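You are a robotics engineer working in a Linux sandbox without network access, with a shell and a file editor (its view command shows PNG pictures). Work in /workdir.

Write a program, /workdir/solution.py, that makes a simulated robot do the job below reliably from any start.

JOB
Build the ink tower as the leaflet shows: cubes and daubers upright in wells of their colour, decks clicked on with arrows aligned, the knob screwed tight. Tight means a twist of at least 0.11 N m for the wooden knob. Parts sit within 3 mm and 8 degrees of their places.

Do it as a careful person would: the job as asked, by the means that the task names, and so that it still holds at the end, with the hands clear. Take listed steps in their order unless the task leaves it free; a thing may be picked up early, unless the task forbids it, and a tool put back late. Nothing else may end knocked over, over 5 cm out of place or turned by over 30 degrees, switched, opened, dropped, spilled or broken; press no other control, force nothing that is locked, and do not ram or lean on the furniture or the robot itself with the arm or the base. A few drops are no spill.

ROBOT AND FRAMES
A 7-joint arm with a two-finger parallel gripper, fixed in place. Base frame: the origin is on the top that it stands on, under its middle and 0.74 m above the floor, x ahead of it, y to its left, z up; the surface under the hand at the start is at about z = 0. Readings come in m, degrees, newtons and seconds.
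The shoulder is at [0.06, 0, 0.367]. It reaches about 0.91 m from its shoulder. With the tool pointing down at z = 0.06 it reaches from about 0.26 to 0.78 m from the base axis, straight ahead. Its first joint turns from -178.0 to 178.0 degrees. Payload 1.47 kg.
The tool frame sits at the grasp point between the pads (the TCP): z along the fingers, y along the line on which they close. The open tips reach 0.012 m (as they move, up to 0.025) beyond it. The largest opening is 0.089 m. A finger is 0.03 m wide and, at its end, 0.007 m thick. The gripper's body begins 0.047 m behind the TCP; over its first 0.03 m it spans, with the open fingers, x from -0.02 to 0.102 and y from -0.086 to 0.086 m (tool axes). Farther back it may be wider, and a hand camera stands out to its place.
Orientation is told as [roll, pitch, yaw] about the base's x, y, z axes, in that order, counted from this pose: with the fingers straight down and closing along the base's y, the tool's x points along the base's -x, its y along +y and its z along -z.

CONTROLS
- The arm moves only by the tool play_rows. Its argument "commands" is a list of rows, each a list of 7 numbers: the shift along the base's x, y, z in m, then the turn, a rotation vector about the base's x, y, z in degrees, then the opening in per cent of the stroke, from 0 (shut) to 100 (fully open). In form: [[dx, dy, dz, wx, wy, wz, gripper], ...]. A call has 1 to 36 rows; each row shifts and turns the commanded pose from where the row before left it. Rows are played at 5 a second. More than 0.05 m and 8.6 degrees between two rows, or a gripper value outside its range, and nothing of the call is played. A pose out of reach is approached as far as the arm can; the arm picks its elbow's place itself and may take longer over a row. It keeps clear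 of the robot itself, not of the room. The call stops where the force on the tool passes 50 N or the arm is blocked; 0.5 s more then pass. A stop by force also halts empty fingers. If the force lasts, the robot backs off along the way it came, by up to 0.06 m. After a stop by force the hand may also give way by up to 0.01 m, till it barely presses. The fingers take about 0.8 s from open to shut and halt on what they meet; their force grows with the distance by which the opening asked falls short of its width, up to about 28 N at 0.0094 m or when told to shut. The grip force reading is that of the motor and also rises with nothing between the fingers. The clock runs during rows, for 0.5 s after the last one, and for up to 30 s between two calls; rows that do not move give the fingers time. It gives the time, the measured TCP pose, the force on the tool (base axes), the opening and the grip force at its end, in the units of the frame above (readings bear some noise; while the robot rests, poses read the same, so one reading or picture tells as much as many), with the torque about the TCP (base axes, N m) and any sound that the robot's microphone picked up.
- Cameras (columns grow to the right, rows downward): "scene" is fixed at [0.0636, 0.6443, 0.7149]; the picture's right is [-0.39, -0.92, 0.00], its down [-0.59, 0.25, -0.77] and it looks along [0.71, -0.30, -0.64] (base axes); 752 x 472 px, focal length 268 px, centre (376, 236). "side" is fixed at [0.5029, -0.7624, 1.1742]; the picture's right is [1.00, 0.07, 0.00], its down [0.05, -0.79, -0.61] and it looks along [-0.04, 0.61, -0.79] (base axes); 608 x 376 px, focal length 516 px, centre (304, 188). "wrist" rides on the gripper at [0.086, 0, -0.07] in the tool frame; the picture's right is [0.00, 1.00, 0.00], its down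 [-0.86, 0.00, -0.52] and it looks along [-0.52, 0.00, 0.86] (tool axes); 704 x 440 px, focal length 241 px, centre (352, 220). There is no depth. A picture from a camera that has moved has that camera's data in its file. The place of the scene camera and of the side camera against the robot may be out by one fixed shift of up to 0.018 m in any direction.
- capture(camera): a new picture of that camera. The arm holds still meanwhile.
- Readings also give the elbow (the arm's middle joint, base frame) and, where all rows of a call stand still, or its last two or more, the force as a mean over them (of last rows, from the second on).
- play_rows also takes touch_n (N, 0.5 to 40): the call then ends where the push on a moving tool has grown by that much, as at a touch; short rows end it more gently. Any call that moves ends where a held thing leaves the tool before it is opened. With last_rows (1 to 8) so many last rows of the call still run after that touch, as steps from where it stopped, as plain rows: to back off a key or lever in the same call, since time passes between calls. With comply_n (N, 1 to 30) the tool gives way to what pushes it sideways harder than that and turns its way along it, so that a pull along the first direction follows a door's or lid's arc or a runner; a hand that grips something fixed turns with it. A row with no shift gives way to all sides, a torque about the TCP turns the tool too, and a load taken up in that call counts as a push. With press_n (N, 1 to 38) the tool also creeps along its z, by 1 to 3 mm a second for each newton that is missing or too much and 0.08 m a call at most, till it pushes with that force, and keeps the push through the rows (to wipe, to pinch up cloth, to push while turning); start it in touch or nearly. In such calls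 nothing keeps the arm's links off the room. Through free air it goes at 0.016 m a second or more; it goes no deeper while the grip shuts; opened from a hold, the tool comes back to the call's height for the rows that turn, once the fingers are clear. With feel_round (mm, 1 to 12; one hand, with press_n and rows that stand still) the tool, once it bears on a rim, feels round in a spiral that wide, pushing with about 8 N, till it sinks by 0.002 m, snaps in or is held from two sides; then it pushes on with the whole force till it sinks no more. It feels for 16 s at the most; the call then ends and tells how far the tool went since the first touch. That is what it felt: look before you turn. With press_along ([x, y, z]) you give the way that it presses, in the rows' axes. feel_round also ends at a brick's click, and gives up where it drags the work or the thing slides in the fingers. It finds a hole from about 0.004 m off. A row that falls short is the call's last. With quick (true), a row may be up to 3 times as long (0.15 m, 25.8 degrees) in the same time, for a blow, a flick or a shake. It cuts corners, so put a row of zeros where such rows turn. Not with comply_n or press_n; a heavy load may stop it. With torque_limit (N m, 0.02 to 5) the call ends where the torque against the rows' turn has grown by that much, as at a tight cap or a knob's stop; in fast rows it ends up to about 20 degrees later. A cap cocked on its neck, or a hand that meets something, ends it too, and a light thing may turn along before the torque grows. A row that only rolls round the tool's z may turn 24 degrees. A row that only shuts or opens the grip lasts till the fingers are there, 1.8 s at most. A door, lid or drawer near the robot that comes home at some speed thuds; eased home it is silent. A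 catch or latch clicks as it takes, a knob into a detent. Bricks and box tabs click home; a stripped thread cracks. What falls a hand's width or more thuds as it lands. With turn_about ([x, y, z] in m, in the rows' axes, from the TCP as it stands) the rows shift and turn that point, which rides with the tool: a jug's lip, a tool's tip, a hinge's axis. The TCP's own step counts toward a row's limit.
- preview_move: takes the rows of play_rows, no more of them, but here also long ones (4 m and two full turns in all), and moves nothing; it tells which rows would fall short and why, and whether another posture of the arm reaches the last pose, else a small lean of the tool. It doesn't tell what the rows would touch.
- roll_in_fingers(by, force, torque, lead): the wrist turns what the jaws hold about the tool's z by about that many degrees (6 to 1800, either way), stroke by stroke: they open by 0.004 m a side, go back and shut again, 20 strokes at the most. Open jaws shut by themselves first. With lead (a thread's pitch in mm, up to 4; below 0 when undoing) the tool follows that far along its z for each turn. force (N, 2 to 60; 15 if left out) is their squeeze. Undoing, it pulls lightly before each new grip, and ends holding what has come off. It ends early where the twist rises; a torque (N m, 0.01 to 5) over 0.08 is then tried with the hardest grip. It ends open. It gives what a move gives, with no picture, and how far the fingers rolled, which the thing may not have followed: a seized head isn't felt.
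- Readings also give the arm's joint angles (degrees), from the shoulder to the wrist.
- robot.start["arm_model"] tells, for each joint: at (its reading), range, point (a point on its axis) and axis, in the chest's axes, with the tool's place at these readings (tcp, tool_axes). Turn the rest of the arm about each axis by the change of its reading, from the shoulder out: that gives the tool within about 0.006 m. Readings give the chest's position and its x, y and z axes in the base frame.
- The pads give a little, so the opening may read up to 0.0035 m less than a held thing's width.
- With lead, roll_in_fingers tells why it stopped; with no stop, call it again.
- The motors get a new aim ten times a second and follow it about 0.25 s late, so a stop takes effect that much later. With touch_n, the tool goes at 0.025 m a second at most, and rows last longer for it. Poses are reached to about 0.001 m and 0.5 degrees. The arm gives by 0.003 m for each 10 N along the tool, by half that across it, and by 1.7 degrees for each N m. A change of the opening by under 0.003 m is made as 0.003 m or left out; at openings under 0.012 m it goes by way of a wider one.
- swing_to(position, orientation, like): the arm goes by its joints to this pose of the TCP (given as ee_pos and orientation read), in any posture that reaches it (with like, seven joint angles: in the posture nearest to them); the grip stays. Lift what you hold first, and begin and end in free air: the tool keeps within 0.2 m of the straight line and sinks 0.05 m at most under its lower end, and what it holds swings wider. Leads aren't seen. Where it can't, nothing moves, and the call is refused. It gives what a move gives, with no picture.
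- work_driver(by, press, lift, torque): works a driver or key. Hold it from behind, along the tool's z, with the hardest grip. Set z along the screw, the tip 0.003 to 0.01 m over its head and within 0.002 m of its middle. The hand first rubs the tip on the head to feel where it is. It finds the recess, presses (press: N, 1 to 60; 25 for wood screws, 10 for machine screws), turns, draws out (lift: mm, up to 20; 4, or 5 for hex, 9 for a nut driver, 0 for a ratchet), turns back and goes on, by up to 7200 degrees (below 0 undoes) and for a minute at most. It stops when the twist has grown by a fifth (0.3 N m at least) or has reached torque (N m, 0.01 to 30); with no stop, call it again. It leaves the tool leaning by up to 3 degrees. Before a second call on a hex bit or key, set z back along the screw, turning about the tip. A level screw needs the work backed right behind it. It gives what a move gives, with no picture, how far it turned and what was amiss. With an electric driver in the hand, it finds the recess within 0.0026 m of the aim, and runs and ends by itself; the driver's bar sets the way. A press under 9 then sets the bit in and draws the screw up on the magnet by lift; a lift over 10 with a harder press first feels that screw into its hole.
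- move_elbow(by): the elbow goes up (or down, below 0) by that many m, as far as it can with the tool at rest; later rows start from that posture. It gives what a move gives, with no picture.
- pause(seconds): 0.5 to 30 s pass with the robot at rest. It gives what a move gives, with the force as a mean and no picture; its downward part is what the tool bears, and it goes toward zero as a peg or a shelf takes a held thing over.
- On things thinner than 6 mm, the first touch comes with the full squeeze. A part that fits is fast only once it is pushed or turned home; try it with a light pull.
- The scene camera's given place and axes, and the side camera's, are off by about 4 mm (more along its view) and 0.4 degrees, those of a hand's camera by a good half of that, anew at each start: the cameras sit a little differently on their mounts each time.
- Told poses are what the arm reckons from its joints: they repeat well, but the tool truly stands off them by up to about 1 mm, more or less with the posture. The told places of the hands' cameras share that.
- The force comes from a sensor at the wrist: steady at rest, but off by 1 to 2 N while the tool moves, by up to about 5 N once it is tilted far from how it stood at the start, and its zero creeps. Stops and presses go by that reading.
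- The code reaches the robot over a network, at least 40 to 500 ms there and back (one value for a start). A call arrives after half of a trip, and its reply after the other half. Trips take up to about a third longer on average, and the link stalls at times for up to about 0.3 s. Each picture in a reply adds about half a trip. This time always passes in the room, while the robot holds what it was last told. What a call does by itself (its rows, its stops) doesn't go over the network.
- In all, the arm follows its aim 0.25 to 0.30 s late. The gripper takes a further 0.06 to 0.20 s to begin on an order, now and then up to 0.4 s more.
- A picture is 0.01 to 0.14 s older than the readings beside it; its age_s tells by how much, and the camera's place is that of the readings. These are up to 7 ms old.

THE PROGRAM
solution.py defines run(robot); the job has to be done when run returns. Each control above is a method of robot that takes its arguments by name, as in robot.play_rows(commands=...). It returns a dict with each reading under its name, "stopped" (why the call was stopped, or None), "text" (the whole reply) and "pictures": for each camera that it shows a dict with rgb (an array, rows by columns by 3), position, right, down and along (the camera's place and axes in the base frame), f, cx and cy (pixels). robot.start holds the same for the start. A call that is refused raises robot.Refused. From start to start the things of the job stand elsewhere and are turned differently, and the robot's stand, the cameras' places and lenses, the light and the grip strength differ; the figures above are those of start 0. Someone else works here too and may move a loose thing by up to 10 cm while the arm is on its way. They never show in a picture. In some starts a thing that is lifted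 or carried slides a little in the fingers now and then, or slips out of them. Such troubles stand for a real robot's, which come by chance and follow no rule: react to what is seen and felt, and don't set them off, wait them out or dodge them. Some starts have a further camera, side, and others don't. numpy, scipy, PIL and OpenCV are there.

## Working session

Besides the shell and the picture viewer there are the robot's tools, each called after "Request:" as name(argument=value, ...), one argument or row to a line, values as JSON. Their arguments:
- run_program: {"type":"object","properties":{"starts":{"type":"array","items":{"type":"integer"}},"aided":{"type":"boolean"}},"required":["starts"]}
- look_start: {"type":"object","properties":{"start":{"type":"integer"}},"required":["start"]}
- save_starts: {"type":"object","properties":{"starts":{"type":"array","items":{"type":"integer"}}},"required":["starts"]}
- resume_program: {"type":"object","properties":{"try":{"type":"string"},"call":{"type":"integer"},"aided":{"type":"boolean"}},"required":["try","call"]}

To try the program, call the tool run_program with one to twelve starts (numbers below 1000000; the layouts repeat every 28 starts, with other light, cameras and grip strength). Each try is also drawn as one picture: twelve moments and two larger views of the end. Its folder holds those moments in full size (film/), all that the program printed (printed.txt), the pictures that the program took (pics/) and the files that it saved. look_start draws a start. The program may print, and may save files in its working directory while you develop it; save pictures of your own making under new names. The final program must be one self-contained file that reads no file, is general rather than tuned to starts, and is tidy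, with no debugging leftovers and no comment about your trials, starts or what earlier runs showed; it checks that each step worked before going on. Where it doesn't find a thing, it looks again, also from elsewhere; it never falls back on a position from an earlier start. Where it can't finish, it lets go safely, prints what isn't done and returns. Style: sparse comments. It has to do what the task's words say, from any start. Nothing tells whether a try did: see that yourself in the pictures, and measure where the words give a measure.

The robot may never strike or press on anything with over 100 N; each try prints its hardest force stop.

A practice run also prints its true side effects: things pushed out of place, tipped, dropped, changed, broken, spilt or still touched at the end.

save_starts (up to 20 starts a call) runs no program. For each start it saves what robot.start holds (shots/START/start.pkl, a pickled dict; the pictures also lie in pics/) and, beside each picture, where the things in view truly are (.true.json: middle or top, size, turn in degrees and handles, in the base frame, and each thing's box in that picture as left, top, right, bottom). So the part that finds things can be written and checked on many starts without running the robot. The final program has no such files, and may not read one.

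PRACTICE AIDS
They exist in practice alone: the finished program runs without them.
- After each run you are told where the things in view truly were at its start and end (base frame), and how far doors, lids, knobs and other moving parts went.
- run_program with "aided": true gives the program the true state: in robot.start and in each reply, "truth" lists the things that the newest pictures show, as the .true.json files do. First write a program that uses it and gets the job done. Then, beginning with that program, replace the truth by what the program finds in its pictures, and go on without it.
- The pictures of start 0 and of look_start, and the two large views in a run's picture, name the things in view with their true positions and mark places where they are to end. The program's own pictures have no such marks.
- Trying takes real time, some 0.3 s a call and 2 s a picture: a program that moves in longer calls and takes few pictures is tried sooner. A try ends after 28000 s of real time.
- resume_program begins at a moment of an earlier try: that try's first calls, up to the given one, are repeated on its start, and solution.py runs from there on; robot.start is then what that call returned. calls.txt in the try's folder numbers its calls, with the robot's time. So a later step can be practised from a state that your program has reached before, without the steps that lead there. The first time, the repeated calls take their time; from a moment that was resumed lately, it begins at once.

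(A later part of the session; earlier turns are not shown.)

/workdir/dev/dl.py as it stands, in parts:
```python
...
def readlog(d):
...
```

```bash
cd /workdir; cat src/g_job.py | sed -n 420,700p
```

```text
            return False
        LOG('   touched', (arm.tool - seat)[:3, 3] * 1000, 'tool frame', (inverse(seat) @ arm.tool)[:2, 3] * 1000)  #D
        if part.kind is KNOB:
            arm.press(5, 6, roll=120)
            return self.is_fast()
        if to_go() > 0.001:
            arm.press(8)
            LOG('   pushed', (arm.tool - seat)[:3, 3] * 1000)  #D
        if 0.002 < to_go() < depth - 0.001:
            arm.press(14)
            LOG('   pushed2', (arm.tool - seat)[:3, 3] * 1000)  #D
        if grope and to_go() > depth - 0.001:
            arm.press(10, feel_round=3)
            LOG('   felt', (arm.tool - seat)[:3, 3] * 1000)  #D
        sunk = to_go() < 0.45 * depth
        if part.is_deck and sunk:
            return 'snap' in arm.press(25, 8) or 'snap' in arm.press(36, 8) or self.is_fast()
        return sunk

    def is_fast(self):
        """Whether the held part withstands a light pull."""
        fast = self.arm.feel(UP * 0.005, 0.001, 4)
        LOG('   fast', fast)  #D
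        return fast

    def screw(self, knob):
        """Run the started knob down its thread and tighten it."""
        arm = self.arm
        stance = min(self.planner.seats(knob, arm.q), key=lambda s: s.cost + abs(s.posture[6] + 60), default=None)
        if stance is None:
            raise Trouble('there is no way to get at the knob')
        self.go_to(stance)
        planned = self.scene.tower.pose
        if not self.locate_tower(arm.look(), knob):
            raise Trouble('the tower is not where it was seen')
        tool = shifted(self.scene.tower.pose @ inverse(planned) @ stance.tool, UP * 0.002)
        spread = arm.opening = knob.kind.width + 0.014
        arm.move(shifted(tool, UP * 0.03))
        if arm.feel(-UP * 0.026, 0.005, 5):
            raise Trouble('the hand met something on its way to the knob')
        elbow = arm.reply['elbow'][2]
        for _ in range(8):
            arm.read(arm.robot.roll_in_fingers(by=480, force=15, torque=0.05, lead=1.25))
            snug = arm.reply['stopped']
            LOG('   rolled', arm.reply['fingers rolled'], snug, (arm.tool - tool)[:3, 3] * 1000, arm.reply['orientation'], arm.q)  #D
            if arm.reply['elbow'][2] < elbow - 0.015:
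                arm.read(arm.robot.move_elbow(by=elbow - arm.reply['elbow'][2]))
                LOG('   elbow', (arm.tool - tool)[:3, 3] * 1000, arm.reply['orientation'], arm.q)  #D
            arm.aim = arm.tool
            arm.move(tool_pose(tool[:3, 3], attitude(arm.tool)[0]))
            if snug:
                break
        unloaded, twist_felt = arm.reply['wrist_torque'][2], 0.0
        arm.set_fingers(0)
        for _ in range(20):
            if twist_felt >= TIGHT or abs(arm.width - knob.kind.width) > 0.003:
                break
            arm.move(arm.aim @ pose(rot=turn(2, 3)))
            twist_felt = arm.reply['wrist_torque'][2] - unloaded
            LOG('   twist %.2f' % twist_felt)  #D
        arm.set_fingers(spread)
        arm.move(shifted(arm.aim, UP * 0.085))
        if twist_felt < TIGHT:
            raise Trouble('the knob is not tight yet')

    def shows_in_place(self, part):
        """Check by sight that a part sits in its place."""
        scene, tower = self.scene, self.scene.tower
        view, part.tumbled = self.arm.look(), False
        part.pose = tower.pose @ pose(part.place)
        if part.is_deck or self.locate_tower(view, part):
            home = part.pose = tower.pose @ pose(part.place)
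            t, score, share = scene.identify(part, view, [home], 0.004)
            off = inverse(home) @ t
            LOG('   verify', off[:3, 3] * 1000, 'yaw %.1f score %.2f share %.2f' % (heading(off[:, 0]), score or -1, share))  #D
            if score and score + 0.4 * share > 0.65 and norm(off[:3, 3]) < 0.0025 and abs(heading(off[:, 0])) < 6:
                if part.is_deck:
                    tower.pose = t @ pose(-part.place)
                return True
        self.examine(part, apply(tower.pose, part.place + part.model.centre))
        return part.pose is not None and scene.at_home(part)

    def move_aside(self, part):
        self.search(part)
        self.pick(part, to_move=True)
        self.set_down()

    def neighbours(self, part, reach):
        near = [p for p in self.scene.loose if p is not part and p.pose is not None]
        return sorted((p for p in near if norm((p.pose - part.pose)[:2, 3]) < reach), key=lambda p: norm((p.pose - part.pose)[:2, 3]))

    def make_room(self):
        """Move aside what the growing tower would hem in."""
        for part in self.neighbours(self.scene.tower, 0.2):
            if part.pose is not None and part is not self.scene.loose[0]:
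                later = Planner(self.scene.at_turn_of(part)).all_picks(part, self.arm.q)
                if not (later and later[0].cost < 1.5 * EASY):
                    self.persist(self.move_aside, part, tries=2)

    def shift_tower(self, *aims):
        """Shift the tower, just clear of the table; tells whether there is a shift that meets the aims."""
        arm, planner, tower = self.arm, self.planner, self.scene.tower
        if next(planner.tower_shifts(*aims), None) is None:
            return False
        self.pick(tower, to_move=True)
        grip, balls = arm.aim, hand_spheres(arm.width + 0.014)
        try:
            for shift in planner.tower_shifts(*aims):
                if all(planner.crowding(shifted(grip, shift * k), balls, tower) < np.inf for k in (0.5, 1)) \
                        and arm.reaches(shifted(grip, shift)):
                    LOG('   shift', shift * 1000)  #D
                    arm.move(shifted(grip, UP * 0.01), 0.005, slack=0.008)
                    arm.move(shifted(grip, UP * 0.01 + shift), 0.008, slack=0.008)
                    break
        finally:
            arm.move(shifted(arm.aim, UP * (grip - arm.aim)[2, 3]), 0.002)
            self.let_go(UP * 0.085, 0.014)
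        self.locate_tower(arm.look())
        self.site = tower.pose[:3, 3]
        return True

    def site_tower(self):
        """Shift the tower if its places are hard to reach where it stands."""
        tower = self.scene.tower
        self.search(tower)
        if self.site is None or norm(tower.pose[:3, 3] - self.site) > 0.01:
            hardest = self.planner.hardest_seat()
            if hardest > EASY_SEAT:
                self.shift_tower(min(hardest - 40, 2 * EASY))
            self.site = tower.pose[:3, 3]

    def clear_way(self, part):
        """Move away what hems a part in: a loose neighbour, or else the tower."""
        def can_take(thing, *without):
            return Planner(self.scene.without(*without)).all_picks(thing, self.arm.q)

        near = self.neighbours(part, 0.15)
        movable = [p for p in near if can_take(p)]
        in_way = [p for p in movable if can_take(part, p)] or movable
        if not (in_way and can_take(part, *near)) and 0.06 < norm((part.middle() - self.scene.tower.middle())[:2]) < 0.17:
            if self.shift_tower(max(self.planner.hardest_seat() + 30, EASY_SEAT), part.middle()):
                return
            in_way += [p for p in self.neighbours(self.scene.tower, 0.2) if p is not part and can_take(p)]
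        if in_way:
            self.move_aside(in_way[0])
        elif self.planner.finger_room > -0.004:
            # The fingers come in by touch, so they may as well brush the things beside the part.
            self.planner.finger_room -= 0.002
            self.examine(part, part.middle())
        else:
            raise Trouble(f'there is no way to take the {part.name}')

    def fetch(self, part):
        """Get a part into the fingers, upright."""
        for _ in range(8):
            self.search(part)
            try:
                if not self.pick(part):
                    return
                self.set_down()
            except HemmedIn:
                self.clear_way(part)
        raise Trouble(f'the {part.name} cannot be taken upright')

    def install(self, part):
        if part is not self.scene.loose[0]:
            return
        self.search(self.scene.tower)
        if self.placed is not part:
            for fallen in [p for p in self.scene.missing() if p.tumbled and p is not part]:
                self.search(fallen)
            self.persist(self.site_tower, tries=2)
            self.recover()
            self.fetch(part)
            self.insert(part)
            self.placed = part
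            self.let_go(UP * 0.085)
        if part.kind is KNOB:
            self.screw(part)
        if not self.shows_in_place(part) and part.kind in (CUBE, DAUBER):
            self.placed = None
            raise Trouble(f'the {part.name} is not seen in its place')
        self.scene.build_in(part)

    def recover(self):
        """After trouble, get the hand free and empty."""
        arm = self.arm
        if not self.upset:
            return
        if arm.held is self.scene.tower:
            self.put_down_here()
        if not arm.held and arm.opening < arm.width:
            arm.set_fingers(min(arm.width + 0.012, STROKE))
        if self.planner.crowding(shifted(arm.tool, -UP * 0.035), arm.spheres(), arm.held) > 1 or arm.tool[2, 3] < 0.1:
            back = (UP - arm.tool[:3, 2]) * 0.035
            if arm.held:
                self.lift(back)
            else:
                arm.feel(back, 0.005, 8)
        higher = self.planner.raised(arm.q, 0.05, 0.45, arm.spheres(), arm.held)
        if higher is not None and not self.planner.route(arm.q, higher, arm.spheres(), arm.held):
            arm.feel((pose_of(higher) - arm.aim)[:3, 3], 0.005, 8)
        if arm.held:
            arm.held.tumbled = True
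            self.set_down()
        self.upset = False

    def persist(self, step, *args, tries=12):
        """Carry out a step, trying again after trouble; tells whether it worked."""
        for _ in range(tries):
            try:
                self.recover()
                step(*args)
                return True
            except (Trouble, self.arm.robot.Refused) as trouble:
                self.upset = True
                print(f'Trouble: {trouble}')
                LOG('!! TROUBLE', trouble, 'call', NCALL())  #D
        return False

    def explore(self):
        """Find the things and calibrate the camera; tells whether that worked."""
        scene = self.scene
        if not (self.persist(self.survey, tries=3) and self.persist(self.calibrate, tries=4)):
            return False
        for part in scene.missing():
            self.persist(self.search, part, tries=1)
        scene.table = np.array([p.pose[:2, 3] for p in [scene.tower] + scene.loose if p.pose is not None])
        return True

    def assemble(self):
        while self.scene.loose:
            part = self.scene.loose[0]
            LOG('==', part.name, 'call', NCALL(), 'time', self.arm.reply['time'])  #D
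            self.planner.reset()
            if part.is_deck:
                self.make_room()
            if not self.persist(self.install, part):
                return

    def finish(self):
        """Leave the hand empty and clear."""
        arm = self.arm
        if not self.persist(self.recover, tries=2) and arm.held:
            self.upset = False
            self.persist(self.put_down_here, tries=1)
        self.persist(self.view_from, arm.tool[:3, 3], 0.36, attitude(arm.tool)[0], tries=2)

    def put_down_here(self):
        arm = self.arm
        arm.feel(-UP * arm.tool[2, 3], 0.01, 4)
        self.let_go(UP * 0.08)


def run(robot):
    builder = Builder(robot)
    if builder.explore():
        builder.assemble()
    builder.finish()
    left = [part.name for part in builder.scene.loose]
    print('Not done: ' + ', '.join(left) if left else 'The tower is built and its knob is tight.')
```

```bash
cd /workdir; for f in runs/02[0239]_*/my.txt; do echo "## $f"; grep -B3 -A0 -m1 "rolled" $f | grep -E "swing" | cut -c1-130; grep -E "rolled|elbow" $f | cut -c1-175; done | head -150
```

```text
## runs/020_start60/my.txt
   rolled 480.0 None [-0.75  0.03  2.54] [0.6, 0.1, 46.2] [-84.1 -23.   14.4 163.8   8.2  39.4  56.6]
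   rolled 480.0 None [-0.65  0.83 -1.46] [-0.1, 0.0, -73.6] [-96.7 -24.6  28.7 164.1  18.3  39.2 169. ]
   rolled 480.0 None [-0.45  0.73 -1.06] [0.5, 0.1, 166.8] [-61.8 -22.9 -10.8 165.   -7.1  37.3 -52.9]
   rolled 480.0 None [-0.65  0.43 -1.96] [-0.5, -0.4, 46.8] [-83.6 -22.7  13.4 164.7   9.4  37.6  54.6]
   rolled 100.0 the twist at the wrist rose to the torque asked for [-0.75  0.43 -0.26] [0.4, 0.5, 5.2] [-87.6 -22.9  18.4 163.9  10.6  39.   95.8]
## runs/020_start61/my.txt
   rolled 480.0 None [ 0.03 -0.08  1.99] [0.0, 0.4, 32.6] [-96.7 -17.5  25.4 158.7  11.6  37.7  65.8]
   rolled 480.0 None [ 0.23  0.02 -2.01] [-0.3, -0.1, -87.3] [-117.   -21.4   47.3  158.2   24.4   39.3  176.2]
   rolled 480.0 None [-0.07  0.02 -1.71] [-0.3, -0.2, -27.6] [-97.6 -17.1  26.3 159.2  12.4  36.6 125.3]
   rolled 480.0 None [ 0.43  0.22 -1.61] [-0.2, -0.3, 33.0] [-81.4 -15.6   8.7 159.2   4.6  36.2  70.2]
   rolled 63.0 the twist at the wrist rose to the torque asked for [-0.07  0.22 -0.01] [0.0, 0.2, -65.0] [-93.6 -16.6  21.9 158.7  10.   37.4 164.4]
## runs/020_start62/my.txt
   rolled 480.0 None [0.68 0.9  2.96] [-0.2, -0.2, 62.5] [-83.3 -12.3  24.  154.3   8.7  37.3  50.8]
   rolled 480.0 None [ 0.28 -0.1  -2.44] [-0.1, -0.2, -57.4] [-86.9 -11.6  27.8 154.5   9.   36.  170.5]
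   rolled 480.0 None [-0.22 -0.5  -2.64] [0.3, 0.2, 2.5] [-88.4 -11.3  29.2 154.    9.1  36.6 110.5]
   rolled 480.0 None [ 0.38  0.1  -2.34] [0.6, 0.3, 62.3] [-85.6 -11.1  26.6 154.    7.4  36.6  52.3]
   rolled 80.0 the twist at the wrist rose to the torque asked for [ 0.18 -0.3  -0.74] [0.1, 0.1, -37.0] [-93.7 -12.5  34.8 154.   11.9  37.  147.9]
## runs/022_start100/my.txt
   rolled 480.0 None [-0.3   0.33  1.78] [0.1, -0.1, -53.6] [-76.3 -26.4  24.1 165.4  16.6  40.1 166.3]
   rolled 480.0 None [-0.4  -0.07 -1.22] [0.6, 0.3, 6.5] [-70.  -24.2  16.8 165.2  10.9  39.2 110.4]
   rolled 480.0 None [-0.4   0.13 -1.72] [-0.3, -0.1, 66.2] [-61.5 -24.1   7.1 166.1   5.2  37.8  54.7]
   rolled 480.0 None [-0.2  -0.37 -1.32] [0.2, 0.0, -54.1] [-80.2 -26.4  28.7 165.3  19.7  39.9 164.6]
   rolled 86.0 the twist at the wrist rose to the torque asked for [-0.4   0.23 -0.82] [-0.2, 0.3, 84.5] [-53.1 -24.4  -2.3 166.2  -1.6  37.8  41.5]
## runs/022_start101/my.txt
## runs/022_start102/my.txt
   rolled 480.0 None [-0.53 -0.82  2.05] [-0.1, -0.1, 55.0] [-37.3   2.1 -19.4 139.8   1.4  38.1  67.2]
   rolled 480.0 None [-0.03 -0.02 -1.95] [0.7, -0.2, 115.0] [-32.8   3.  -23.5 139.7   0.9  38.    8.1]
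   rolled 480.0 None [ 0.07 -0.02 -1.25] [-0.2, -0.4, -5.0] [-26.9   2.6 -29.7 140.3   2.4  37.1 126.6]
   rolled 480.0 None [-0.13 -0.32 -2.45] [0.4, -0.1, 54.8] [-27.2   3.3 -29.2 139.5   2.4  38.1  66.8]
   rolled 93.0 the twist at the wrist rose to the torque asked for [-0.03 -0.32 -0.85] [0.4, -0.3, 132.3] [-29.5   2.9 -26.9 139.7   1.4  38.   -9.8]
## runs/022_start103/my.txt
   rolled 480.0 None [-0.63 -0.19  3.02] [0.4, 0.3, 35.3] [-91.  -19.6  21.4 160.4  10.6  38.7  65.6]
   rolled 480.0 None [-0.23  0.61 -1.28] [-0.1, -0.2, -84.8] [-109.7  -23.2   42.2  160.5   24.3   39.6  175.7]
   rolled 480.0 None [-0.73  0.41 -2.08] [0.1, 0.1, -25.4] [-93.7 -19.1  24.3 160.9  12.9  37.5 124.6]
   rolled 480.0 None [-0.03  0.51 -2.18] [-0.1, -0.1, 34.4] [-92.4 -19.1  23.  161.1  12.5  37.2  65.1]
   rolled 83.0 the twist at the wrist rose to the torque asked for [ 0.17  0.11 -0.48] [0.0, -0.1, -67.1] [-106.1  -22.1   38.1  160.5   21.6   39.1  159.9]
## runs/022_start104/my.txt
   rolled 480.0 None [ 0.35 -0.58  2.4 ] [0.1, 0.0, 142.5] [  1.1 -21.8  19.2 162.5  11.2  38.8  47.7]
   rolled 480.0 None [ 0.45 -0.88 -1.4 ] [0.4, 0.0, 22.1] [-18.  -25.1  40.3 162.   25.7  40.6 157.3]
   rolled 480.0 None [ 0.05 -0.88 -2.5 ] [0.2, 0.2, 82.1] [ -6.9 -22.   28.2 162.5  16.4  38.6 104.5]
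   rolled 480.0 None [ 0.75 -0.88 -1.5 ] [0.3, 0.2, 141.8] [  3.3 -20.8  17.  162.8   9.2  37.6  50.2]
   rolled 81.0 the twist at the wrist rose to the torque asked for [-0.25 -0.88 -0.1 ] [-0.2, -0.6, 39.5] [-13.6 -25.   36.  162.8  23.   39.5 142.2]
## runs/022_start105/my.txt
   rolled 480.0 None [0.02 0.38 2.02] [-0.1, 0.2, 30.3] [-82.8 -17.3   9.3 159.8   4.3  37.1  72.4]
   rolled 480.0 None [ 0.02  0.58 -1.08] [0.0, -0.2, -90.1] [-119.9  -23.8   49.5  158.9   28.1   40.4  175.1]
   rolled 480.0 None [-0.48  0.38 -1.58] [0.5, 0.0, -30.7] [-92.5 -16.8  19.3 159.4   9.7  37.3 129. ]
   rolled 480.0 None [-0.08  0.18 -1.68] [0.3, 0.1, 29.4] [-87.7 -16.5  14.5 159.6   6.6  36.8  71.5]
   rolled 80.0 the twist at the wrist rose to the torque asked for [-0.08  0.18 -0.58] [0.1, 0.4, -70.6] [-100.4  -18.    28.   159.2   13.8   38.   166.1]
## runs/022_start106/my.txt
   rolled 480.0 None [ 0.12 -0.88  2.18] [0.3, 0.0, 38.3] [ -3.3 -10.2  24.5 152.3   7.5  37.3 156.6]
   rolled 480.0 None [-0.08 -0.38 -1.42] [0.2, -0.1, 98.4] [  2.3  -9.2  18.9 152.5   5.3  36.5  98.3]
   rolled 480.0 None [ 0.02 -0.78 -2.62] [0.3, -0.1, 158.6] [  7.7  -8.7  13.4 152.5   3.2  36.3  39.7]
   rolled 480.0 None [-0.08 -0.48 -2.22] [-0.7, -0.1, 39.5] [ -4.9 -10.   26.7 153.    6.6  35.7 156.6]
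   rolled 85.0 the twist at the wrist rose to the torque asked for [-0.18 -0.68 -0.52] [-0.4, -0.2, 114.1] [  3.   -9.7  18.2 153.    5.5  36.   82.4]
## runs/022_start107/my.txt
   rolled 480.0 None [-0.39 -0.37  1.73] [0.1, 0.1, 60.6] [-39.5   1.5 -16.9 140.4   0.4  38.2  62.6]
   rolled 480.0 None [-0.09 -0.27 -2.27] [-0.5, -0.3, 120.8] [-34.3   2.2 -22.3 140.4   2.3  37.8   0.8]
   rolled 480.0 None [ 0.01  0.13 -1.57] [-0.1, 0.1, 0.6] [-28.9   2.  -27.5 140.7   1.3  37.5 122. ]
   rolled 480.0 None [-0.49  0.13 -2.27] [-0.5, -0.3, 60.1] [-28.3   2.  -28.2 141.    2.4  37.   61.4]
   rolled 93.0 the twist at the wrist rose to the torque asked for [-0.39 -0.27 -0.07] [-0.4, 0.1, 143.8] [-29.7   1.8 -26.9 140.6   2.   37.9 -22. ]
## runs/023_start101/my.txt
   rolled 480.0 None [ 0.31 -0.18  2.79] [0.3, -0.1, 54.8] [-59.2 -12.7  -1.9 155.5  -0.7  37.5  64.8]
   rolled 480.0 None [-0.09 -0.08 -1.91] [-0.3, 0.1, 114.5] [-42.9 -12.9 -19.2 156.1  -6.6  36.1   9.3]
   rolled 377.0 the twist at the wrist rose to the torque asked for [ 0.41 -0.88 -1.71] [0.3, -0.1, 99.2] [-41.9 -12.6 -19.9 155.7  -7.6  36.6  25.6]
   rolled 480.0 None [ 0.1  -0.18  2.6 ] [-0.3, -0.1, 54.9] [-56.  -13.1  -5.3 156.   -1.6  36.9  65.2]
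   rolled 102.0 the twist at the wrist rose to the torque asked for [ 0.5   0.02 -0.5 ] [0.6, 0.2, 96.1] [-48.  -12.7 -13.3 155.9  -5.9  36.7  27.7]
## runs/023_start108/my.txt
   rolled 480.0 None [-0.36 -0.31  2.15] [0.4, 0.1, 80.0] [-38.9  -4.   -7.3 146.7  -1.3  37.5  54.9]
   rolled 480.0 None [-0.26 -0.71 -1.55] [-0.6, 0.2, 140.4] [-29.1  -3.8 -17.5 147.2  -0.9  36.3  -6.3]
   rolled 480.0 None [-0.36 -0.31 -1.55] [-0.2, 0.0, 20.5] [-31.8  -3.9 -14.6 147.4  -1.7  36.2 114.5]
   rolled 480.0 None [-0.56 -0.71 -2.05] [0.6, -0.3, -99.9] [ -18.8   -4.4  -27.8  147.7   -3.3   35.6 -124. ]
   rolled 87.0 the twist at the wrist rose to the torque asked for [-0.46 -0.41 -0.15] [-0.3, 0.0, -146.2] [-21.1  -4.1 -25.5 146.8  -2.7  37.1 -78.1]
## runs/023_start109/my.txt
   rolled 480.0 None [-0.29  0.13  2.93] [0.3, 0.0, 118.5] [ -7.6  -1.9  -1.5 144.1  -0.4  38.   52.8]
   rolled 480.0 None [-1.09  0.03 -2.17] [-0.3, 0.6, 178.2] [ -5.6  -1.7  -3.7 145.1   0.4  36.   -7.8]
   rolled 480.0 None [-0.49  0.03 -1.67] [0.0, -0.1, 58.0] [ -6.8  -1.4  -2.4 144.5   0.   36.8 112.8]
   rolled 480.0 None [-0.09 -0.37 -1.87] [0.1, -0.2, 117.8] [ -5.6  -1.1  -3.6 144.3   0.   37.1  53. ]
   rolled 62.0 the twist at the wrist rose to the torque asked for [-0.09  0.03 -0.17] [0.1, -0.2, 20.1] [ -7.2  -1.5  -2.  144.4   0.2  37.  150.6]
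## runs/023_start110/my.txt
   rolled 480.0 None [-0.07  0.18  2.71] [0.4, 0.0, 14.4] [-81.5 -13.2 -14.3 155.6  -5.6  37.7  74.6]
   rolled 480.0 None [-0.37  0.68 -1.29] [-0.6, 0.6, 74.4] [-64.6 -15.1 -32.7 156.6 -12.9  36.1  19.5]
   rolled 480.0 None [-0.27  0.38 -0.49] [-0.4, -0.1, -46.1] [-78.9 -13.3 -17.2 156.4  -6.9  36.2 136. ]
   rolled 480.0 None [-0.17  0.58 -2.19] [-0.3, -0.6, 13.5] [-69.3 -13.7 -27.7 156.2  -9.6  36.4  77.9]
   rolled 86.0 the twist at the wrist rose to the torque asked for [-0.37  0.38  0.11] [-0.3, -0.2, 149.7] [-48.4 -18.1 -49.3 155.  -21.8  39.5 -48.7]
## runs/023_start111/my.txt
   rolled 480.0 None [-0.48  0.    2.41] [0.2, 0.2, 27.6] [-99.5 -18.1  21.2 159.5  10.2  38.   65.1]
   rolled 480.0 None [-0.08  0.5  -1.79] [-0.1, 0.0, -92.6] [-120.2  -21.6   43.8  159.2   23.7   39.2  175.4]
   rolled 480.0 None [ 0.02  0.4  -1.29] [-0.1, -0.3, -31.7] [-102.4  -18.    24.4  160.    12.6   36.9  122.5]
   rolled 480.0 None [-0.48  0.   -1.69] [0.1, -0.2, 28.0] [-99.3 -17.2  20.8 159.7  10.3  37.   64.4]
   rolled 85.0 the twist at the wrist rose to the torque asked for [ 0.22 -0.1  -0.19] [0.1, -0.1, -71.1] [-111.5  -19.6   34.2  159.5   17.9   38.2  158. ]
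## runs/023_start112/my.txt
   rolled 480.0 None [ 0.7  -0.06  2.36] [0.1, 0.2, 107.7] [-33.1 -20.   26.  160.5  13.7  38.4  53. ]
   rolled 480.0 None [ 1.1   0.34 -0.74] [0.1, 0.1, -12.5] [-46.8 -22.2  40.9 160.   23.   39.6 166.3]
   rolled 480.0 None [ 0.4   0.64 -1.44] [-0.2, 0.1, 47.7] [-40.7 -20.9  34.5 160.7  18.8  38.2 109.4]
   rolled 480.0 None [ 0.5   0.34 -2.04] [-0.2, -0.1, 107.6] [-34.1 -19.4  27.1 160.8  14.8  37.3  52.2]
   rolled 81.0 the twist at the wrist rose to the torque asked for [ 0.1   0.74 -0.24] [-0.3, -0.1, 12.9] [-48.6 -23.5  43.3 160.2  24.9  39.8 139.7]
## runs/023_start113/my.txt
   rolled 480.0 None [-0.16  0.18  2.23] [0.4, -0.1, -143.0] [ -44.9   -2.2  -23.1  144.7   -1.4   37.  -103.9]
   rolled 480.0 None [-0.26 -0.02 -1.47] [0.0, -0.5, 96.7] [-40.9  -1.1 -27.1 144.   -0.6  37.4  15.8]
   rolled 480.0 None [-0.16 -0.02 -1.77] [0.1, -0.2, -23.7] [-40.1  -1.4 -27.9 144.5  -0.8  36.6 136.3]
   rolled 480.0 None [-0.46  0.28 -2.87] [0.5, -0.2, -142.7] [ -33.8   -1.6  -34.2  145.    -1.6   35.9 -104. ]
   rolled 85.0 the twist at the wrist rose to the torque asked for [-0.16  0.08 -0.17] [0.0, 0.2, 114.9] [-35.8  -1.8 -32.2 144.5  -1.5  36.8  -1.6]
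## runs/023_start114/my.txt
   rolled 480.0 None [-0.17  0.06  2.48] [0.4, 0.3, 55.8] [-88.  -13.2  25.3 154.9   8.4  37.6  54.2]
   rolled 480.0 None [-0.67  1.06 -1.62] [0.0, -0.2, -64.0] [-88.8 -13.   26.1 155.6   9.6  36.2 172.9]
   rolled 480.0 None [ 0.23  0.06 -0.62] [0.5, 0.2, 175.5] [-40.3 -13.  -24.7 155.7  -9.4  35.9 -52.4]
   rolled 480.0 None [ 0.23  0.36 -1.32] [0.1, 0.1, 55.4] [-50.  -11.7 -14.4 155.3  -5.2  36.3  64.6]
   rolled 62.0 the twist at the wrist rose to the torque asked for [-0.17 -0.04 -1.02] [0.0, 0.1, -41.8] [-60.7 -11.5  -3.4 155.3  -1.2  36.3 158.7]
## runs/023_start115/my.txt
   rolled 480.0 None [ 0.18 -0.26  2.68] [0.4, 0.0, 110.7] [-31.5 -24.8  17.  164.9  10.7  39.8  45. ]
   rolled 480.0 None [ 0.68  0.24 -1.62] [-0.3, 0.0, -9.8] [-50.1 -28.3  38.5 164.6  26.1  41.1 154.5]
   rolled 480.0 None [ 0.18 -0.26 -1.52] [0.1, 0.1, 109.7] [-25.5 -23.7  10.2 165.5   6.3  38.   49.2]
   rolled 480.0 None [ 0.08  0.04 -0.62] [0.0, 0.2, -10.2] [-51.1 -28.7  39.3 164.4  26.9  42.  154.1]
   rolled 81.0 the twist at the wrist rose to the torque asked for [ 0.08 -0.16  0.08] [0.1, 0.5, 127.3] [-28.7 -24.7  14.1 165.7   8.9  38.3  29.9]
## runs/023_start119/my.txt
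   rolled 480.0 None [-0.11  0.26  2.01] [0.3, 0.2, 72.2] [-63.8 -14.3  26.  155.9   9.7  37.7  61.6]
   rolled 480.0 None [-0.41  0.06 -2.39] [-0.4, -0.2, -47.9] [-79.6 -16.5  43.  156.1  17.8  37.4 175.7]
   rolled 480.0 None [-0.71 -0.04 -1.49] [-0.3, -0.3, 11.8] [-64.3 -14.2  26.3 156.7  10.7  36.2 120.9]
   rolled 480.0 None [ 0.09 -0.34 -1.49] [0.4, 0.2, -48.5] [-79.6 -16.2  42.4 155.7  18.5  38.  175.4]
   rolled 86.0 the twist at the wrist rose to the torque asked for [-0.11  0.26 -0.69] [0.2, 0.4, 87.9] [-52.2 -13.1  13.9 156.4   4.5  36.3  49.8]
## runs/023_start120/my.txt
   rolled 480.0 None [-0.13 -0.08  2.17] [0.3, 0.1, 88.8] [-39.3  -7.   -4.4 150.   -1.4  37.3  48.7]
   rolled 480.0 None [-0.83  0.02 -1.73] [-0.2, 0.3, 148.6] [-28.2  -7.  -16.  150.7  -2.8  35.9 -10.4]
   rolled 480.0 None [-0.43  0.02 -1.53] [-0.6, 0.0, 28.5] [-34.7  -7.   -9.1 150.9  -2.2  35.5 109.5]
   rolled 480.0 None [-0.33  0.42 -2.43] [-0.3, -0.5, 89.2] [-28.3  -6.6 -15.9 150.3  -2.2  36.3  48.5]
   rolled 214.0 the twist at the wrist rose to the torque asked for [ 0.17  0.02 -1.53] [0.7, 0.2, 93.6] [-27.3  -6.6 -16.4 150.   -4.2  36.7  46.1]
## runs/023_start121/my.txt
   rolled 480.0 None [1.46 0.89 2.32] [-0.4, -0.2, 32.3] [-61.9  -7.3 -11.5 150.3  -1.9  36.6  75.8]
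   rolled 480.0 None [ 0.96  0.79 -1.28] [-0.5, -0.4, 92.0] [-47.9  -6.9 -26.  149.9  -4.   36.6  17.5]
   rolled 480.0 None [ 1.66  0.49 -1.48] [-0.5, -0.2, -28.2] [-54.3  -6.9 -19.  150.4  -4.3  35.7 138.4]
   rolled 480.0 None [ 1.46  0.89 -1.98] [-0.7, -0.4, 31.8] [-47.8  -7.3 -26.1 150.6  -4.6  35.6  78.2]
   rolled 211.0 the twist at the wrist rose to the torque asked for [ 1.06  0.09 -0.88] [0.1, -0.1, 36.5] [-46.5  -7.1 -27.2 149.9  -5.3  36.6  74.3]
## runs/029_start200/my.txt
   rolled 480.0 None [ 0.03 -1.16  2.57] [0.5, 0.5, 46.9] [-75.8 -22.5   5.3 164.    2.2  38.6  60.5]
   rolled 480.0 None [-0.27  0.44 -1.63] [-0.4, -0.3, -73.1] [-98.  -25.1  30.6 164.3  19.3  38.9 168. ]
   rolled 480.0 None [-0.37 -0.16 -1.13] [-0.1, -0.6, -13.1] [-91.  -23.7  22.  164.6  14.9  38.1 110.6]
   rolled 480.0 None [-0.17 -0.16 -0.83] [0.4, 0.3, 47.9] [-80.6 -22.2  10.7 164.2   5.8  38.   56.8]
   rolled 80.0 the twist at the wrist rose to the torque asked for [-0.27 -0.36 -0.43] [0.0, -0.1, -52.0] [-95.1 -24.3  26.9 164.1  17.2  39.  148.2]
## runs/029_start207/my.txt
   rolled 480.0 None [ 0.06 -0.06  3.2 ] [0.4, 0.5, 156.3] [ 19.5 -23.9   9.6 164.7   5.1  39.   47.9]
   rolled 480.0 None [-0.44 -0.46 -2.  ] [-0.5, -0.5, 36.3] [ -7.6 -28.7  40.5 164.5  27.7  40.9 151.5]
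   rolled 480.0 None [-0.04  0.14 -1.6 ] [-0.3, 0.2, -82.9] [ 31.9 -22.5  -5.  164.8  -2.6  37.9 -67.8]
   rolled 480.0 None [-0.14  0.04 -1.9 ] [0.3, -0.2, 157.1] [ 11.  -23.3  18.8 164.4  11.7  38.7  42. ]
   rolled 84.0 the twist at the wrist rose to the torque asked for [ 0.06 -0.16 -0.2 ] [-0.1, -0.1, 57.0] [ -6.3 -27.9  38.5 164.   26.   41.4 131.7]
## runs/029_start212/my.txt
   rolled 480.0 None [0.2  0.11 1.6 ] [-0.3, -0.3, -52.3] [-77.5 -26.8  25.9 165.5  17.4  39.9 164.8]
   rolled 480.0 None [ 0.5   0.11 -1.1 ] [-0.1, -0.3, 7.3] [-69.5 -24.8  16.4 165.8  11.4  38.5 109.2]
   rolled 480.0 None [ 0.2  -0.39 -2.1 ] [0.6, -0.3, 67.3] [-63.  -23.3   9.1 165.3   5.5  38.6  53.6]
   rolled 480.0 None [ 0.4  -0.49 -1.1 ] [0.2, 0.0, -52.8] [-78.2 -25.9  26.2 165.3  17.9  39.7 164.4]
```

```bash
cd /workdir; cat dev/rec.py; cat dev/st.py; cat dev/resume.sh; cat dev/tail.py
```

```text
class Recorder:
    def __init__(self, robot):
        self._r, self.Refused, self.start, self.log = robot, robot.Refused, robot.start, []
        self._keep('start', {}, robot.start)

    def _keep(self, name, kw, out):
        import pickle
        o = out
        if isinstance(out, dict):
            o = dict(out)
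            o['pictures'] = {k: {a: (b if a != 'rgb' else None) for a, b in p.items()} for k, p in out.get('pictures', {}).items()}
        self.log.append((name, kw, o))
        with open('log.pkl', 'ab') as f:
            pickle.dump((name, kw, o), f)

    def __getattr__(self, name):
        def call(**kw):
            try:
                out = getattr(self._r, name)(**kw)
            except self.Refused as e:
                self._keep(name, kw, 'REFUSED ' + str(e))
                raise
            self._keep(name, kw, out)
            return out
        return call
# offline access to the program's state at each picture of a run
from v1 import *
_t=open('/workdir/dev/tail.py').read(); exec(_t[_t.index('def RESTORE'):_t.index('def run(')])
class Fake:
    Refused=KeyError
    def __init__(s,d): s.start=dict(d,stopped=None)
class Run:
    def __init__(s,name):
        s.d=glob.glob(f'/workdir/runs/{name}*')[0]; s.L=readlog(s.d); s.S=[]
        with open(s.d+'/state.pkl','rb') as f:
            while True:
                try: s.S.append(pickle.load(f))
                except EOFError: break
        s.looks={t['call']:t for t in s.S if t['tag']=='look'}
    def at(s,call):
        st=s.looks[call]; b=Builder(Fake(s.L[0][2])); RESTORE(b,st); a=b.arm
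        return b,View(pic(s.L[call][2]['pictures']['wrist']),a.tool,a.correction,np.clip(a.width,.002,STROKE))
#!/bin/bash
# dev/resume.sh RUN CALL [body.py] : dev build that restores the state saved at that call and goes on (default: assemble)
cd /workdir
python - "$@" <<'P'
import sys,glob,pickle
d=glob.glob(f'/workdir/runs/{sys.argv[1]}*')[0]; S=[]
with open(d+'/state.pkl','rb') as f:
    while True:
        try: S.append(pickle.load(f))
        except EOFError: break
st=[s for s in S if s['call']==int(sys.argv[2])][-1]; pickle.dump(st,open('/workdir/dev/resume_state.pkl','wb')); print(d,st['tag'],st['held'],len(st['poses']))
body=open(sys.argv[3]).read() if len(sys.argv)>3 else 'def BODY(b): b.assemble(); print([p.name for p in b.scene.loose])\n'
open('/tmp/extra.py','w').write('\n'+body+'''
def EXTRA(robot):
    st = _pk.load(open('/workdir/dev/resume_state.pkl', 'rb'))
    if 'ee_pos' not in robot.start: robot.start = robot.pause(seconds=0.5)
    b = Builder(robot); RESTORE(b, st); BODY(b)
''')
P
dev/build.sh dev /tmp/extra.py


import time as _time, traceback as _tb, pickle as _pk, os as _os
np.set_printoptions(precision=2, suppress=True, linewidth=250)
_F = []
def LOG(*a):
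    if not _F: _F.append(open('my.txt', 'w'))
    print(*a, file=_F[0], flush=True)
_run = run
_R, _B = [], []
def NCALL(): return len(_R[0].log) - 1
def SNAP(tag):
    b = _B[0]; sc, arm = b.scene, b.arm
    st = dict(tag=tag, call=NCALL(), corr=arm.correction, held=arm.held and arm.held.name, grasp=arm.grasp, aim=arm.aim, opening=arm.opening,
              table=sc.table, tumbled=[p.name for p in sc.loose if p.tumbled], placed=b.placed and b.placed.name, offsets=list(arm.offsets), tool=arm.tool, width=arm.width, q=arm.q, poses={p.name: (p.pose, p.last_seen) for p in [sc.tower] + sc.loose}, back=[t for _, t in sc.backdrop],
              own={k: v for k, v in vars(b).items() if k not in ('scene', 'planner', 'arm') and isinstance(v, (np.ndarray, float, int, type(None)))})
    with open('state.pkl', 'ab') as f: _pk.dump(st, f)
_init, _look, _install = Builder.__init__, Arm.look, Builder.install
def _i(self, robot): _B.append(self); _init(self, robot)
def _l(self):
    v = _look(self); SNAP('look'); return v
def _in(self, part): SNAP('install'); return _install(self, part)
Builder.__init__, Arm.look, Builder.install = _i, _l, _in
def RESTORE(b, st):
    sc, arm = b.scene, b.arm
    for p in list(sc.loose):
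        if p.name not in st['poses']: sc.build_in(p)
    for p in [sc.tower] + sc.loose:
        p.pose, p.last_seen = st['poses'][p.name]
        if p.name == st['held']: arm.held = p
    sc.backdrop = [(backdrop_model(), t) for t in st['back']]
    arm.correction, arm.grasp, arm.aim, arm.opening, arm.tool, arm.width, arm.q = (st[k] for k in ('corr', 'grasp', 'aim', 'opening', 'tool', 'width', 'q'))
    arm.offsets = st.get('offsets', [])
    vars(b).update(st['own']); sc.table = st['own'].get('table', st.get('table'))
    for p in sc.loose: p.tumbled = p.name in st.get('tumbled', ())
    b.placed = next((p for p in sc.loose if p.name == st.get('placed')), None)
def run(robot):
    _R.append(Recorder(robot)); t0 = _time.time()
    try: (globals().get('EXTRA') or _run)(_R[0])
    except SystemExit: pass
    except Exception: LOG(_tb.format_exc()); print(_tb.format_exc()[-300:])
    LOG('END real %.0f cpu %.0f calls %d' % (_time.time() - t0, _time.process_time(), NCALL()))
```

```bash
cd /workdir/dev; cat > r1.py <<'E'
from st import *
import glob
for d in sorted(glob.glob('/workdir/runs/02[0-9]_start*')):
    try: L=readlog(d)
    except Exception as e: continue
    out=[]
    for i,(n,kw,o) in enumerate(L):
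        if n=='roll_in_fingers' and isinstance(o,dict):
            p=L[i-1][2]
            out.append('%4.0f>%4.0f(%3.0f,%2.0fs,e%+3.0f)'%(p['joint angles'][6],o['joint angles'][6],o['fingers rolled'],o['time']-p['time'],1000*(o['elbow'][2]-p['elbow'][2])))
    if out: print(d[-12:].ljust(12),' '.join(out))
L=readlog('/workdir/runs/029_start274'); print(L[419][2]['text']); print(L[420][2]['text'])
E
python r1.py 2>&1 | cut -c1-400; grep -h -A14 "twist at the wrist rose" ../runs/029_start2[01]*/my.txt | grep twist | grep -v rolled | tr -d '\n'
```

```text
/020_start60  -56>  57(480,32s,e +0)   56> 169(480,32s,e -4)  169> -53(480,60s,e +5)  -54>  55(480,32s,e -1)   56>  96(100,16s,e -1)
/020_start61  -44>  66(480,32s,e -2)   65> 176(480,34s,e -8)  174> 125(480,41s,e+10)  125>  70(480,50s,e +2)   71> 164( 63,16s,e -1)
/020_start62  -62>  51(480,33s,e -1)   51> 170(480,33s,e -1)  171> 110(480,40s,e +0)  110>  52(480,42s,e +1)   52> 148( 80,16s,e -1)
/021_start63  -51>  61(480,32s,e -2)   60> 175(480,34s,e -3)  175> 121(480,41s,e +4)  121>  62(480,40s,e +0)   61> 159( 83,16s,e -3)
/021_start64  -72>  49(480,30s,e +0)   49>  -9(480,40s,e +0)  -10> 109(480,32s,e +0)  109>  50(480,38s,e +0)   50>  54(230,26s,e +0)
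/021_start69  -72>  49(480,32s,e +0)   49> -11(480,41s,e +0)  -10> 110(480,32s,e -1)  109>-130(480,60s,e -1) -130>  44(232,18s,e +0)
022_start100  -62> 166(480,32s,e -4)  166> 110(480,40s,e +4)  110>  55(480,41s,e +2)   55> 165(480,31s,e -5)  165>  42( 86,24s,e +7)
022_start102  -52>  67(480,33s,e +0)   67>   8(480,40s,e -1)    7> 127(480,32s,e +0)  127>  67(480,40s,e -0)   68> -10( 93,24s,e -1)
022_start103  -45>  66(480,34s,e -2)   65> 176(480,32s,e -8)  175> 125(480,40s,e+10)  125>  65(480,41s,e +1)   65> 160( 83,15s,e -5)
022_start104  -63>  48(480,31s,e -2)   48> 157(480,31s,e -9)  158> 104(480,41s,e +8)  104>  50(480,40s,e +4)   50> 142( 81,15s,e -7)
022_start105  -43>  72(480,32s,e +0)   72> 175(480,34s,e-14)  175> 129(480,41s,e+13)  130>  72(480,39s,e -0)   72> 166( 80,15s,e -2)
022_start106  -73> 157(480,32s,e -1)  157>  98(480,40s,e +0)   98>  40(480,41s,e +0)   39> 157(480,40s,e +0)  156>  82( 85,23s,e -0)
022_start107  -57>  63(480,30s,e -0)   63>   1(480,42s,e -0)    2> 122(480,33s,e -1)  122>  61(480,40s,e -1)   63> -22( 93,25s,e -1)
023_start101  -55>  65(480,30s,e +0)   64>   9(480,41s,e +0)    9>  26(377,48s,e -0)  -55>  65(480,33s,e +0)   66>  28(102,25s,e +0)
023_start108  -65>  55(480,40s,e +0)   54>  -6(480,41s,e +0)   -5> 114(480,34s,e -0)  114>-124(480,50s,e +0) -124> -78( 87,16s,e +0)
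023_start109  -68>  53(480,30s,e +0)   52>  -8(480,39s,e -0)   -7> 113(480,31s,e +0)  113>  53(480,39s,e +0)   53> 151( 62,15s,e +0)
023_start110  -48>  75(480,31s,e +0)   74>  20(480,42s,e -3)   20> 136(480,32s,e +2)  135>  78(480,40s,e -1)   80> -49( 86,24s,e -7)
023_start111  -48>  65(480,33s,e -1)   65> 175(480,33s,e -8)  176> 122(480,48s,e +7)  122>  64(480,39s,e +1)   64> 158( 85,15s,e -3)
023_start112  -57>  53(480,30s,e -2)   53> 166(480,31s,e -6)  166> 109(480,38s,e +3)  109>  52(480,39s,e +3)   52> 140( 81,15s,e -7)
023_start113  -45>-104(480,44s,e +0) -104>  16(480,31s,e +0)   16> 136(480,32s,e +0)  136>-104(480,61s,e +0) -104>  -2( 85,15s,e +0)
023_start114  -58>  54(480,32s,e -1)   53> 173(480,33s,e +0)  173> -52(480,67s,e +0)  -53>  65(480,31s,e +1)   65> 159( 62,15s,e +1)
023_start115  -68>  45(480,30s,e -1)   44> 154(480,32s,e-10)  154>  49(480,53s,e+12)   49> 154(480,32s,e-12)  154>  30( 81,24s,e+12)
023_start119  -50>  62(480,30s,e -1)   61> 176(480,32s,e -4)  175> 121(480,40s,e +5)  121> 175(480,40s,e -4)  176>  50( 86,24s,e +5)
023_start120  -72>  49(480,41s,e -0)   48> -10(480,41s,e +0)  -10> 110(480,31s,e +0)  109>  48(480,48s,e +0)   50>  46(214,26s,e -0)
023_start121  -46>  76(480,31s,e -0)   76>  18(480,39s,e +0)   18> 138(480,33s,e +0)  137>  78(480,39s,e +0)   79>  74(211,25s,e +0)
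/024_start65  -45>  76(480,33s,e +0)   76>  19(480,40s,e -0)   19> 137(480,31s,e -0)  137>  79(480,40s,e +0)   79>   2( 85,24s,e -1)
/024_start68  -50>  67(480,33s,e +1)   66>   8(480,40s,e +1)    8> 116(480,32s,e -6)  116>  62(480,39s,e +4)   61> 148( 62,15s,e-10)
/024_start70  -56>  64(480,31s,e +1)   63> 124(480,43s,e -1)  124>  66(480,47s,e -1)   66>  10(480,42s,e +0)    8> 108( 82,15s,e +0)
/024_start72  -54>  66(480,31s,e +0)   65>   7(480,40s,e -1)    8> 126(480,33s,e +1)  126>  67(480,40s,e -1)   68>  -8( 93,24s,e +0)
/024_start73  -55>  66(480,40s,e +0)   66>   9(480,42s,e -1)    9> 126(480,41s,e +1)  125>-103(480,52s,e -5) -103>  -9( 82,15s,e +4)
029_start200  -56>  60(480,32s,e +1)   60> 168(480,32s,e -6)  167> 111(480,39s,e +3)  111>  57(480,50s,e +3)   56> 148( 80,16s,e -4)
029_start207  -69>  48(480,36s,e +0)   47> 152(480,33s,e-13)  151> -68(480,65s,e+14)  -67>  42(480,32s,e -1)   42> 132( 84,15s,e-10)
029_start212  -63> 165(480,32s,e -5)  164> 109(480,40s,e +4)  109>  54(480,40s,e +3)   53> 164(480,32s,e -4)  165>  97( 84,24s,e +5)
029_start216  -63>  47(480,42s,e -1)   47> 156(480,31s,e -9)  157> 104(480,40s,e +8)  104>  49(480,47s,e +4)   48> 142( 81,15s,e -7)
029_start224  -56>  57(480,33s,e -1)   57> 166(480,33s,e -8)  166> 112(480,41s,e +6)  112>  58(480,43s,e +3)   58> 148( 80,15s,e -4)
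029_start239  -63>  59(480,31s,e -1)   59>   3(480,41s,e +0)    2> 120(480,31s,e +0)  121>  64(480,43s,e -1)   63> -17( 93,24s,e -1)
029_start261  -46>  76(480,31s,e -0)   76>  18(480,41s,e +0)   18> 137(480,33s,e +0)  137>  78(480,41s,e +0)   79>  -2( 63,23s,e -1)
029_start274  -72>-131(480,44s,e +0) -132> -15(480,31s,e +0)  -14> 175(200,32s,e-76)
029_start278  -49>  74(480,42s,e +0)   74>  20(480,41s,e -2)   19> 135(480,33s,e +2)  135>  77(480,39s,e -1)   78> -50( 86,23s,e -7)
/029_start71  -63>  60(480,32s,e +0)   59>   1(480,41s,e -0)    1> 121(480,32s,e +0)  121>  62(480,38s,e +0)   62> -15( 93,24s,e -1)
time: 848.0
ee_pos: [0.3864, 0.122, 0.1882]
orientation: [-0.1, -0.4, -14.2]
ft_force: [-0.4, 0.0, -0.5]
wrist_torque: [0.05, -0.04, 0.01]
width: 0.0295
finger_force: 28.0
joint angles: [-57.4, -42.6, 79.5, 148.5, 53.5, 55.4, 175.3]
elbow: [0.0009, 0.1889, 0.589]
chest position: [-0.0001, -0.0002, 0.367]
chest axes: [[1.0, 0.0, 0.0], [0.0, 1.0, 0.0], [0.0, 0.0, 1.0]]
fingers rolled: 200.0
strokes: 8
stopped: the arm has no room for the strokes
time: 849.0
ee_pos: [0.3864, 0.122, 0.1882]
orientation: [-0.1, -0.4, -14.2]
ft_force: [-0.5, 0.0, -0.5]
wrist_torque: [0.05, -0.04, 0.01]
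width: 0.0295
finger_force: 27.7
joint angles: [-57.4, -42.6, 79.5, 148.5, 53.5, 55.4, 175.3]
elbow: [0.0009, 0.1889, 0.589]
out of reach, approached as far as the arm can: row 1
chest position: [-0.0001, -0.0002, 0.367]
chest axes: [[1.0, 0.0, 0.0], [0.0, 1.0, 0.0], [0.0, 0.0, 1.0]]
   twist 0.13   twist 0.12   twist 0.17   twist 0.15   twist 0.21   twist 0.19   twist 0.12   twist 0.11   twist 0.14   twist 0.17   twist 0.19   twist 0.17   twist 0.12   twist 0.15   twist 0.15   twist 0.19   twist 0.16   twist 0.37   twist 0.13   twist 0.16   twist 0.16   twist 0.17   twist 0.20   twist 0.34
```

```bash
cd /workdir/dev; sed -i "s/out.append(.*/out.append('%4.0f>%4.0f(%3.0f,%2.0fs,n%s,y%4.0f)'%(p['joint angles'][6],o['joint angles'][6],o['fingers rolled'],o['time']-p['time'],o.get('strokes'),wrap(p['orientation'][2]-o['orientation'][2])))/; s/02\[0-9\]/02[29]/; \$d" r1.py; python r1.py 2>&1 | cut -c1-400
```

```text
022_start100  -62> 166(480,32s,n5,y-120)  166> 110(480,40s,n4,y -60)  110>  55(480,41s,n4,y -60)   55> 165(480,31s,n4,y 120)  165>  42( 86,24s,n3,y-139)
022_start102  -52>  67(480,33s,n4,y 120)   67>   8(480,40s,n4,y -60)    7> 127(480,32s,n4,y 120)  127>  67(480,40s,n4,y -60)   68> -10( 93,24s,n4,y -78)
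022_start103  -45>  66(480,34s,n4,y 120)   65> 176(480,32s,n4,y 120)  175> 125(480,40s,n4,y -59)  125>  65(480,41s,n4,y -60)   65> 160( 83,15s,n3,y 102)
022_start104  -63>  48(480,31s,n4,y 120)   48> 157(480,31s,n4,y 120)  158> 104(480,41s,n4,y -60)  104>  50(480,40s,n4,y -60)   50> 142( 81,15s,n3,y 102)
022_start105  -43>  72(480,32s,n4,y 120)   72> 175(480,34s,n4,y 120)  175> 129(480,41s,n4,y -59)  130>  72(480,39s,n4,y -60)   72> 166( 80,15s,n3,y 100)
022_start106  -73> 157(480,32s,n5,y-125)  157>  98(480,40s,n4,y -60)   98>  40(480,41s,n4,y -60)   39> 157(480,40s,n6,y 119)  156>  82( 85,23s,n3,y -74)
022_start107  -57>  63(480,30s,n4,y 120)   63>   1(480,42s,n5,y -60)    2> 122(480,33s,n4,y 120)  122>  61(480,40s,n4,y -60)   63> -22( 93,25s,n4,y -84)
029_start200  -56>  60(480,32s,n4,y 120)   60> 168(480,32s,n4,y 120)  167> 111(480,39s,n4,y -60)  111>  57(480,50s,n6,y -61)   56> 148( 80,16s,n3,y 100)
029_start207  -69>  48(480,36s,n4,y 120)   47> 152(480,33s,n4,y 120)  151> -68(480,65s,n8,y 119)  -67>  42(480,32s,n4,y 120)   42> 132( 84,15s,n3,y 100)
029_start212  -63> 165(480,32s,n5,y-120)  164> 109(480,40s,n4,y -60)  109>  54(480,40s,n4,y -60)   53> 164(480,32s,n4,y 120)  165>  97( 84,24s,n3,y -77)
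029_start216  -63>  47(480,42s,n6,y 118)   47> 156(480,31s,n4,y 120)  157> 104(480,40s,n4,y -60)  104>  49(480,47s,n6,y -61)   48> 142( 81,15s,n3,y 103)
029_start224  -56>  57(480,33s,n4,y 120)   57> 166(480,33s,n4,y 120)  166> 112(480,41s,n4,y -60)  112>  58(480,43s,n5,y -60)   58> 148( 80,15s,n3,y  98)
029_start239  -63>  59(480,31s,n4,y 120)   59>   3(480,41s,n5,y -60)    2> 120(480,31s,n4,y 120)  121>  64(480,43s,n5,y -59)   63> -17( 93,24s,n4,y -81)
029_start261  -46>  76(480,31s,n4,y 120)   76>  18(480,41s,n4,y -60)   18> 137(480,33s,n4,y 120)  137>  78(480,41s,n4,y -60)   79>  -2( 63,23s,n3,y -83)
029_start274  -72>-131(480,44s,n6,y -60) -132> -15(480,31s,n4,y 120)  -14> 175(200,32s,n8,y-133)
029_start278  -49>  74(480,42s,n6,y 120)   74>  20(480,41s,n5,y -60)   19> 135(480,33s,n4,y 120)  135>  77(480,39s,n4,y -59)   78> -50( 86,23s,n3,y-137)
/029_start71  -63>  60(480,32s,n4,y 120)   59>   1(480,41s,n5,y -60)    1> 121(480,32s,n4,y 120)  121>  62(480,38s,n4,y -60)   62> -15( 93,24s,n4,y -77)
```

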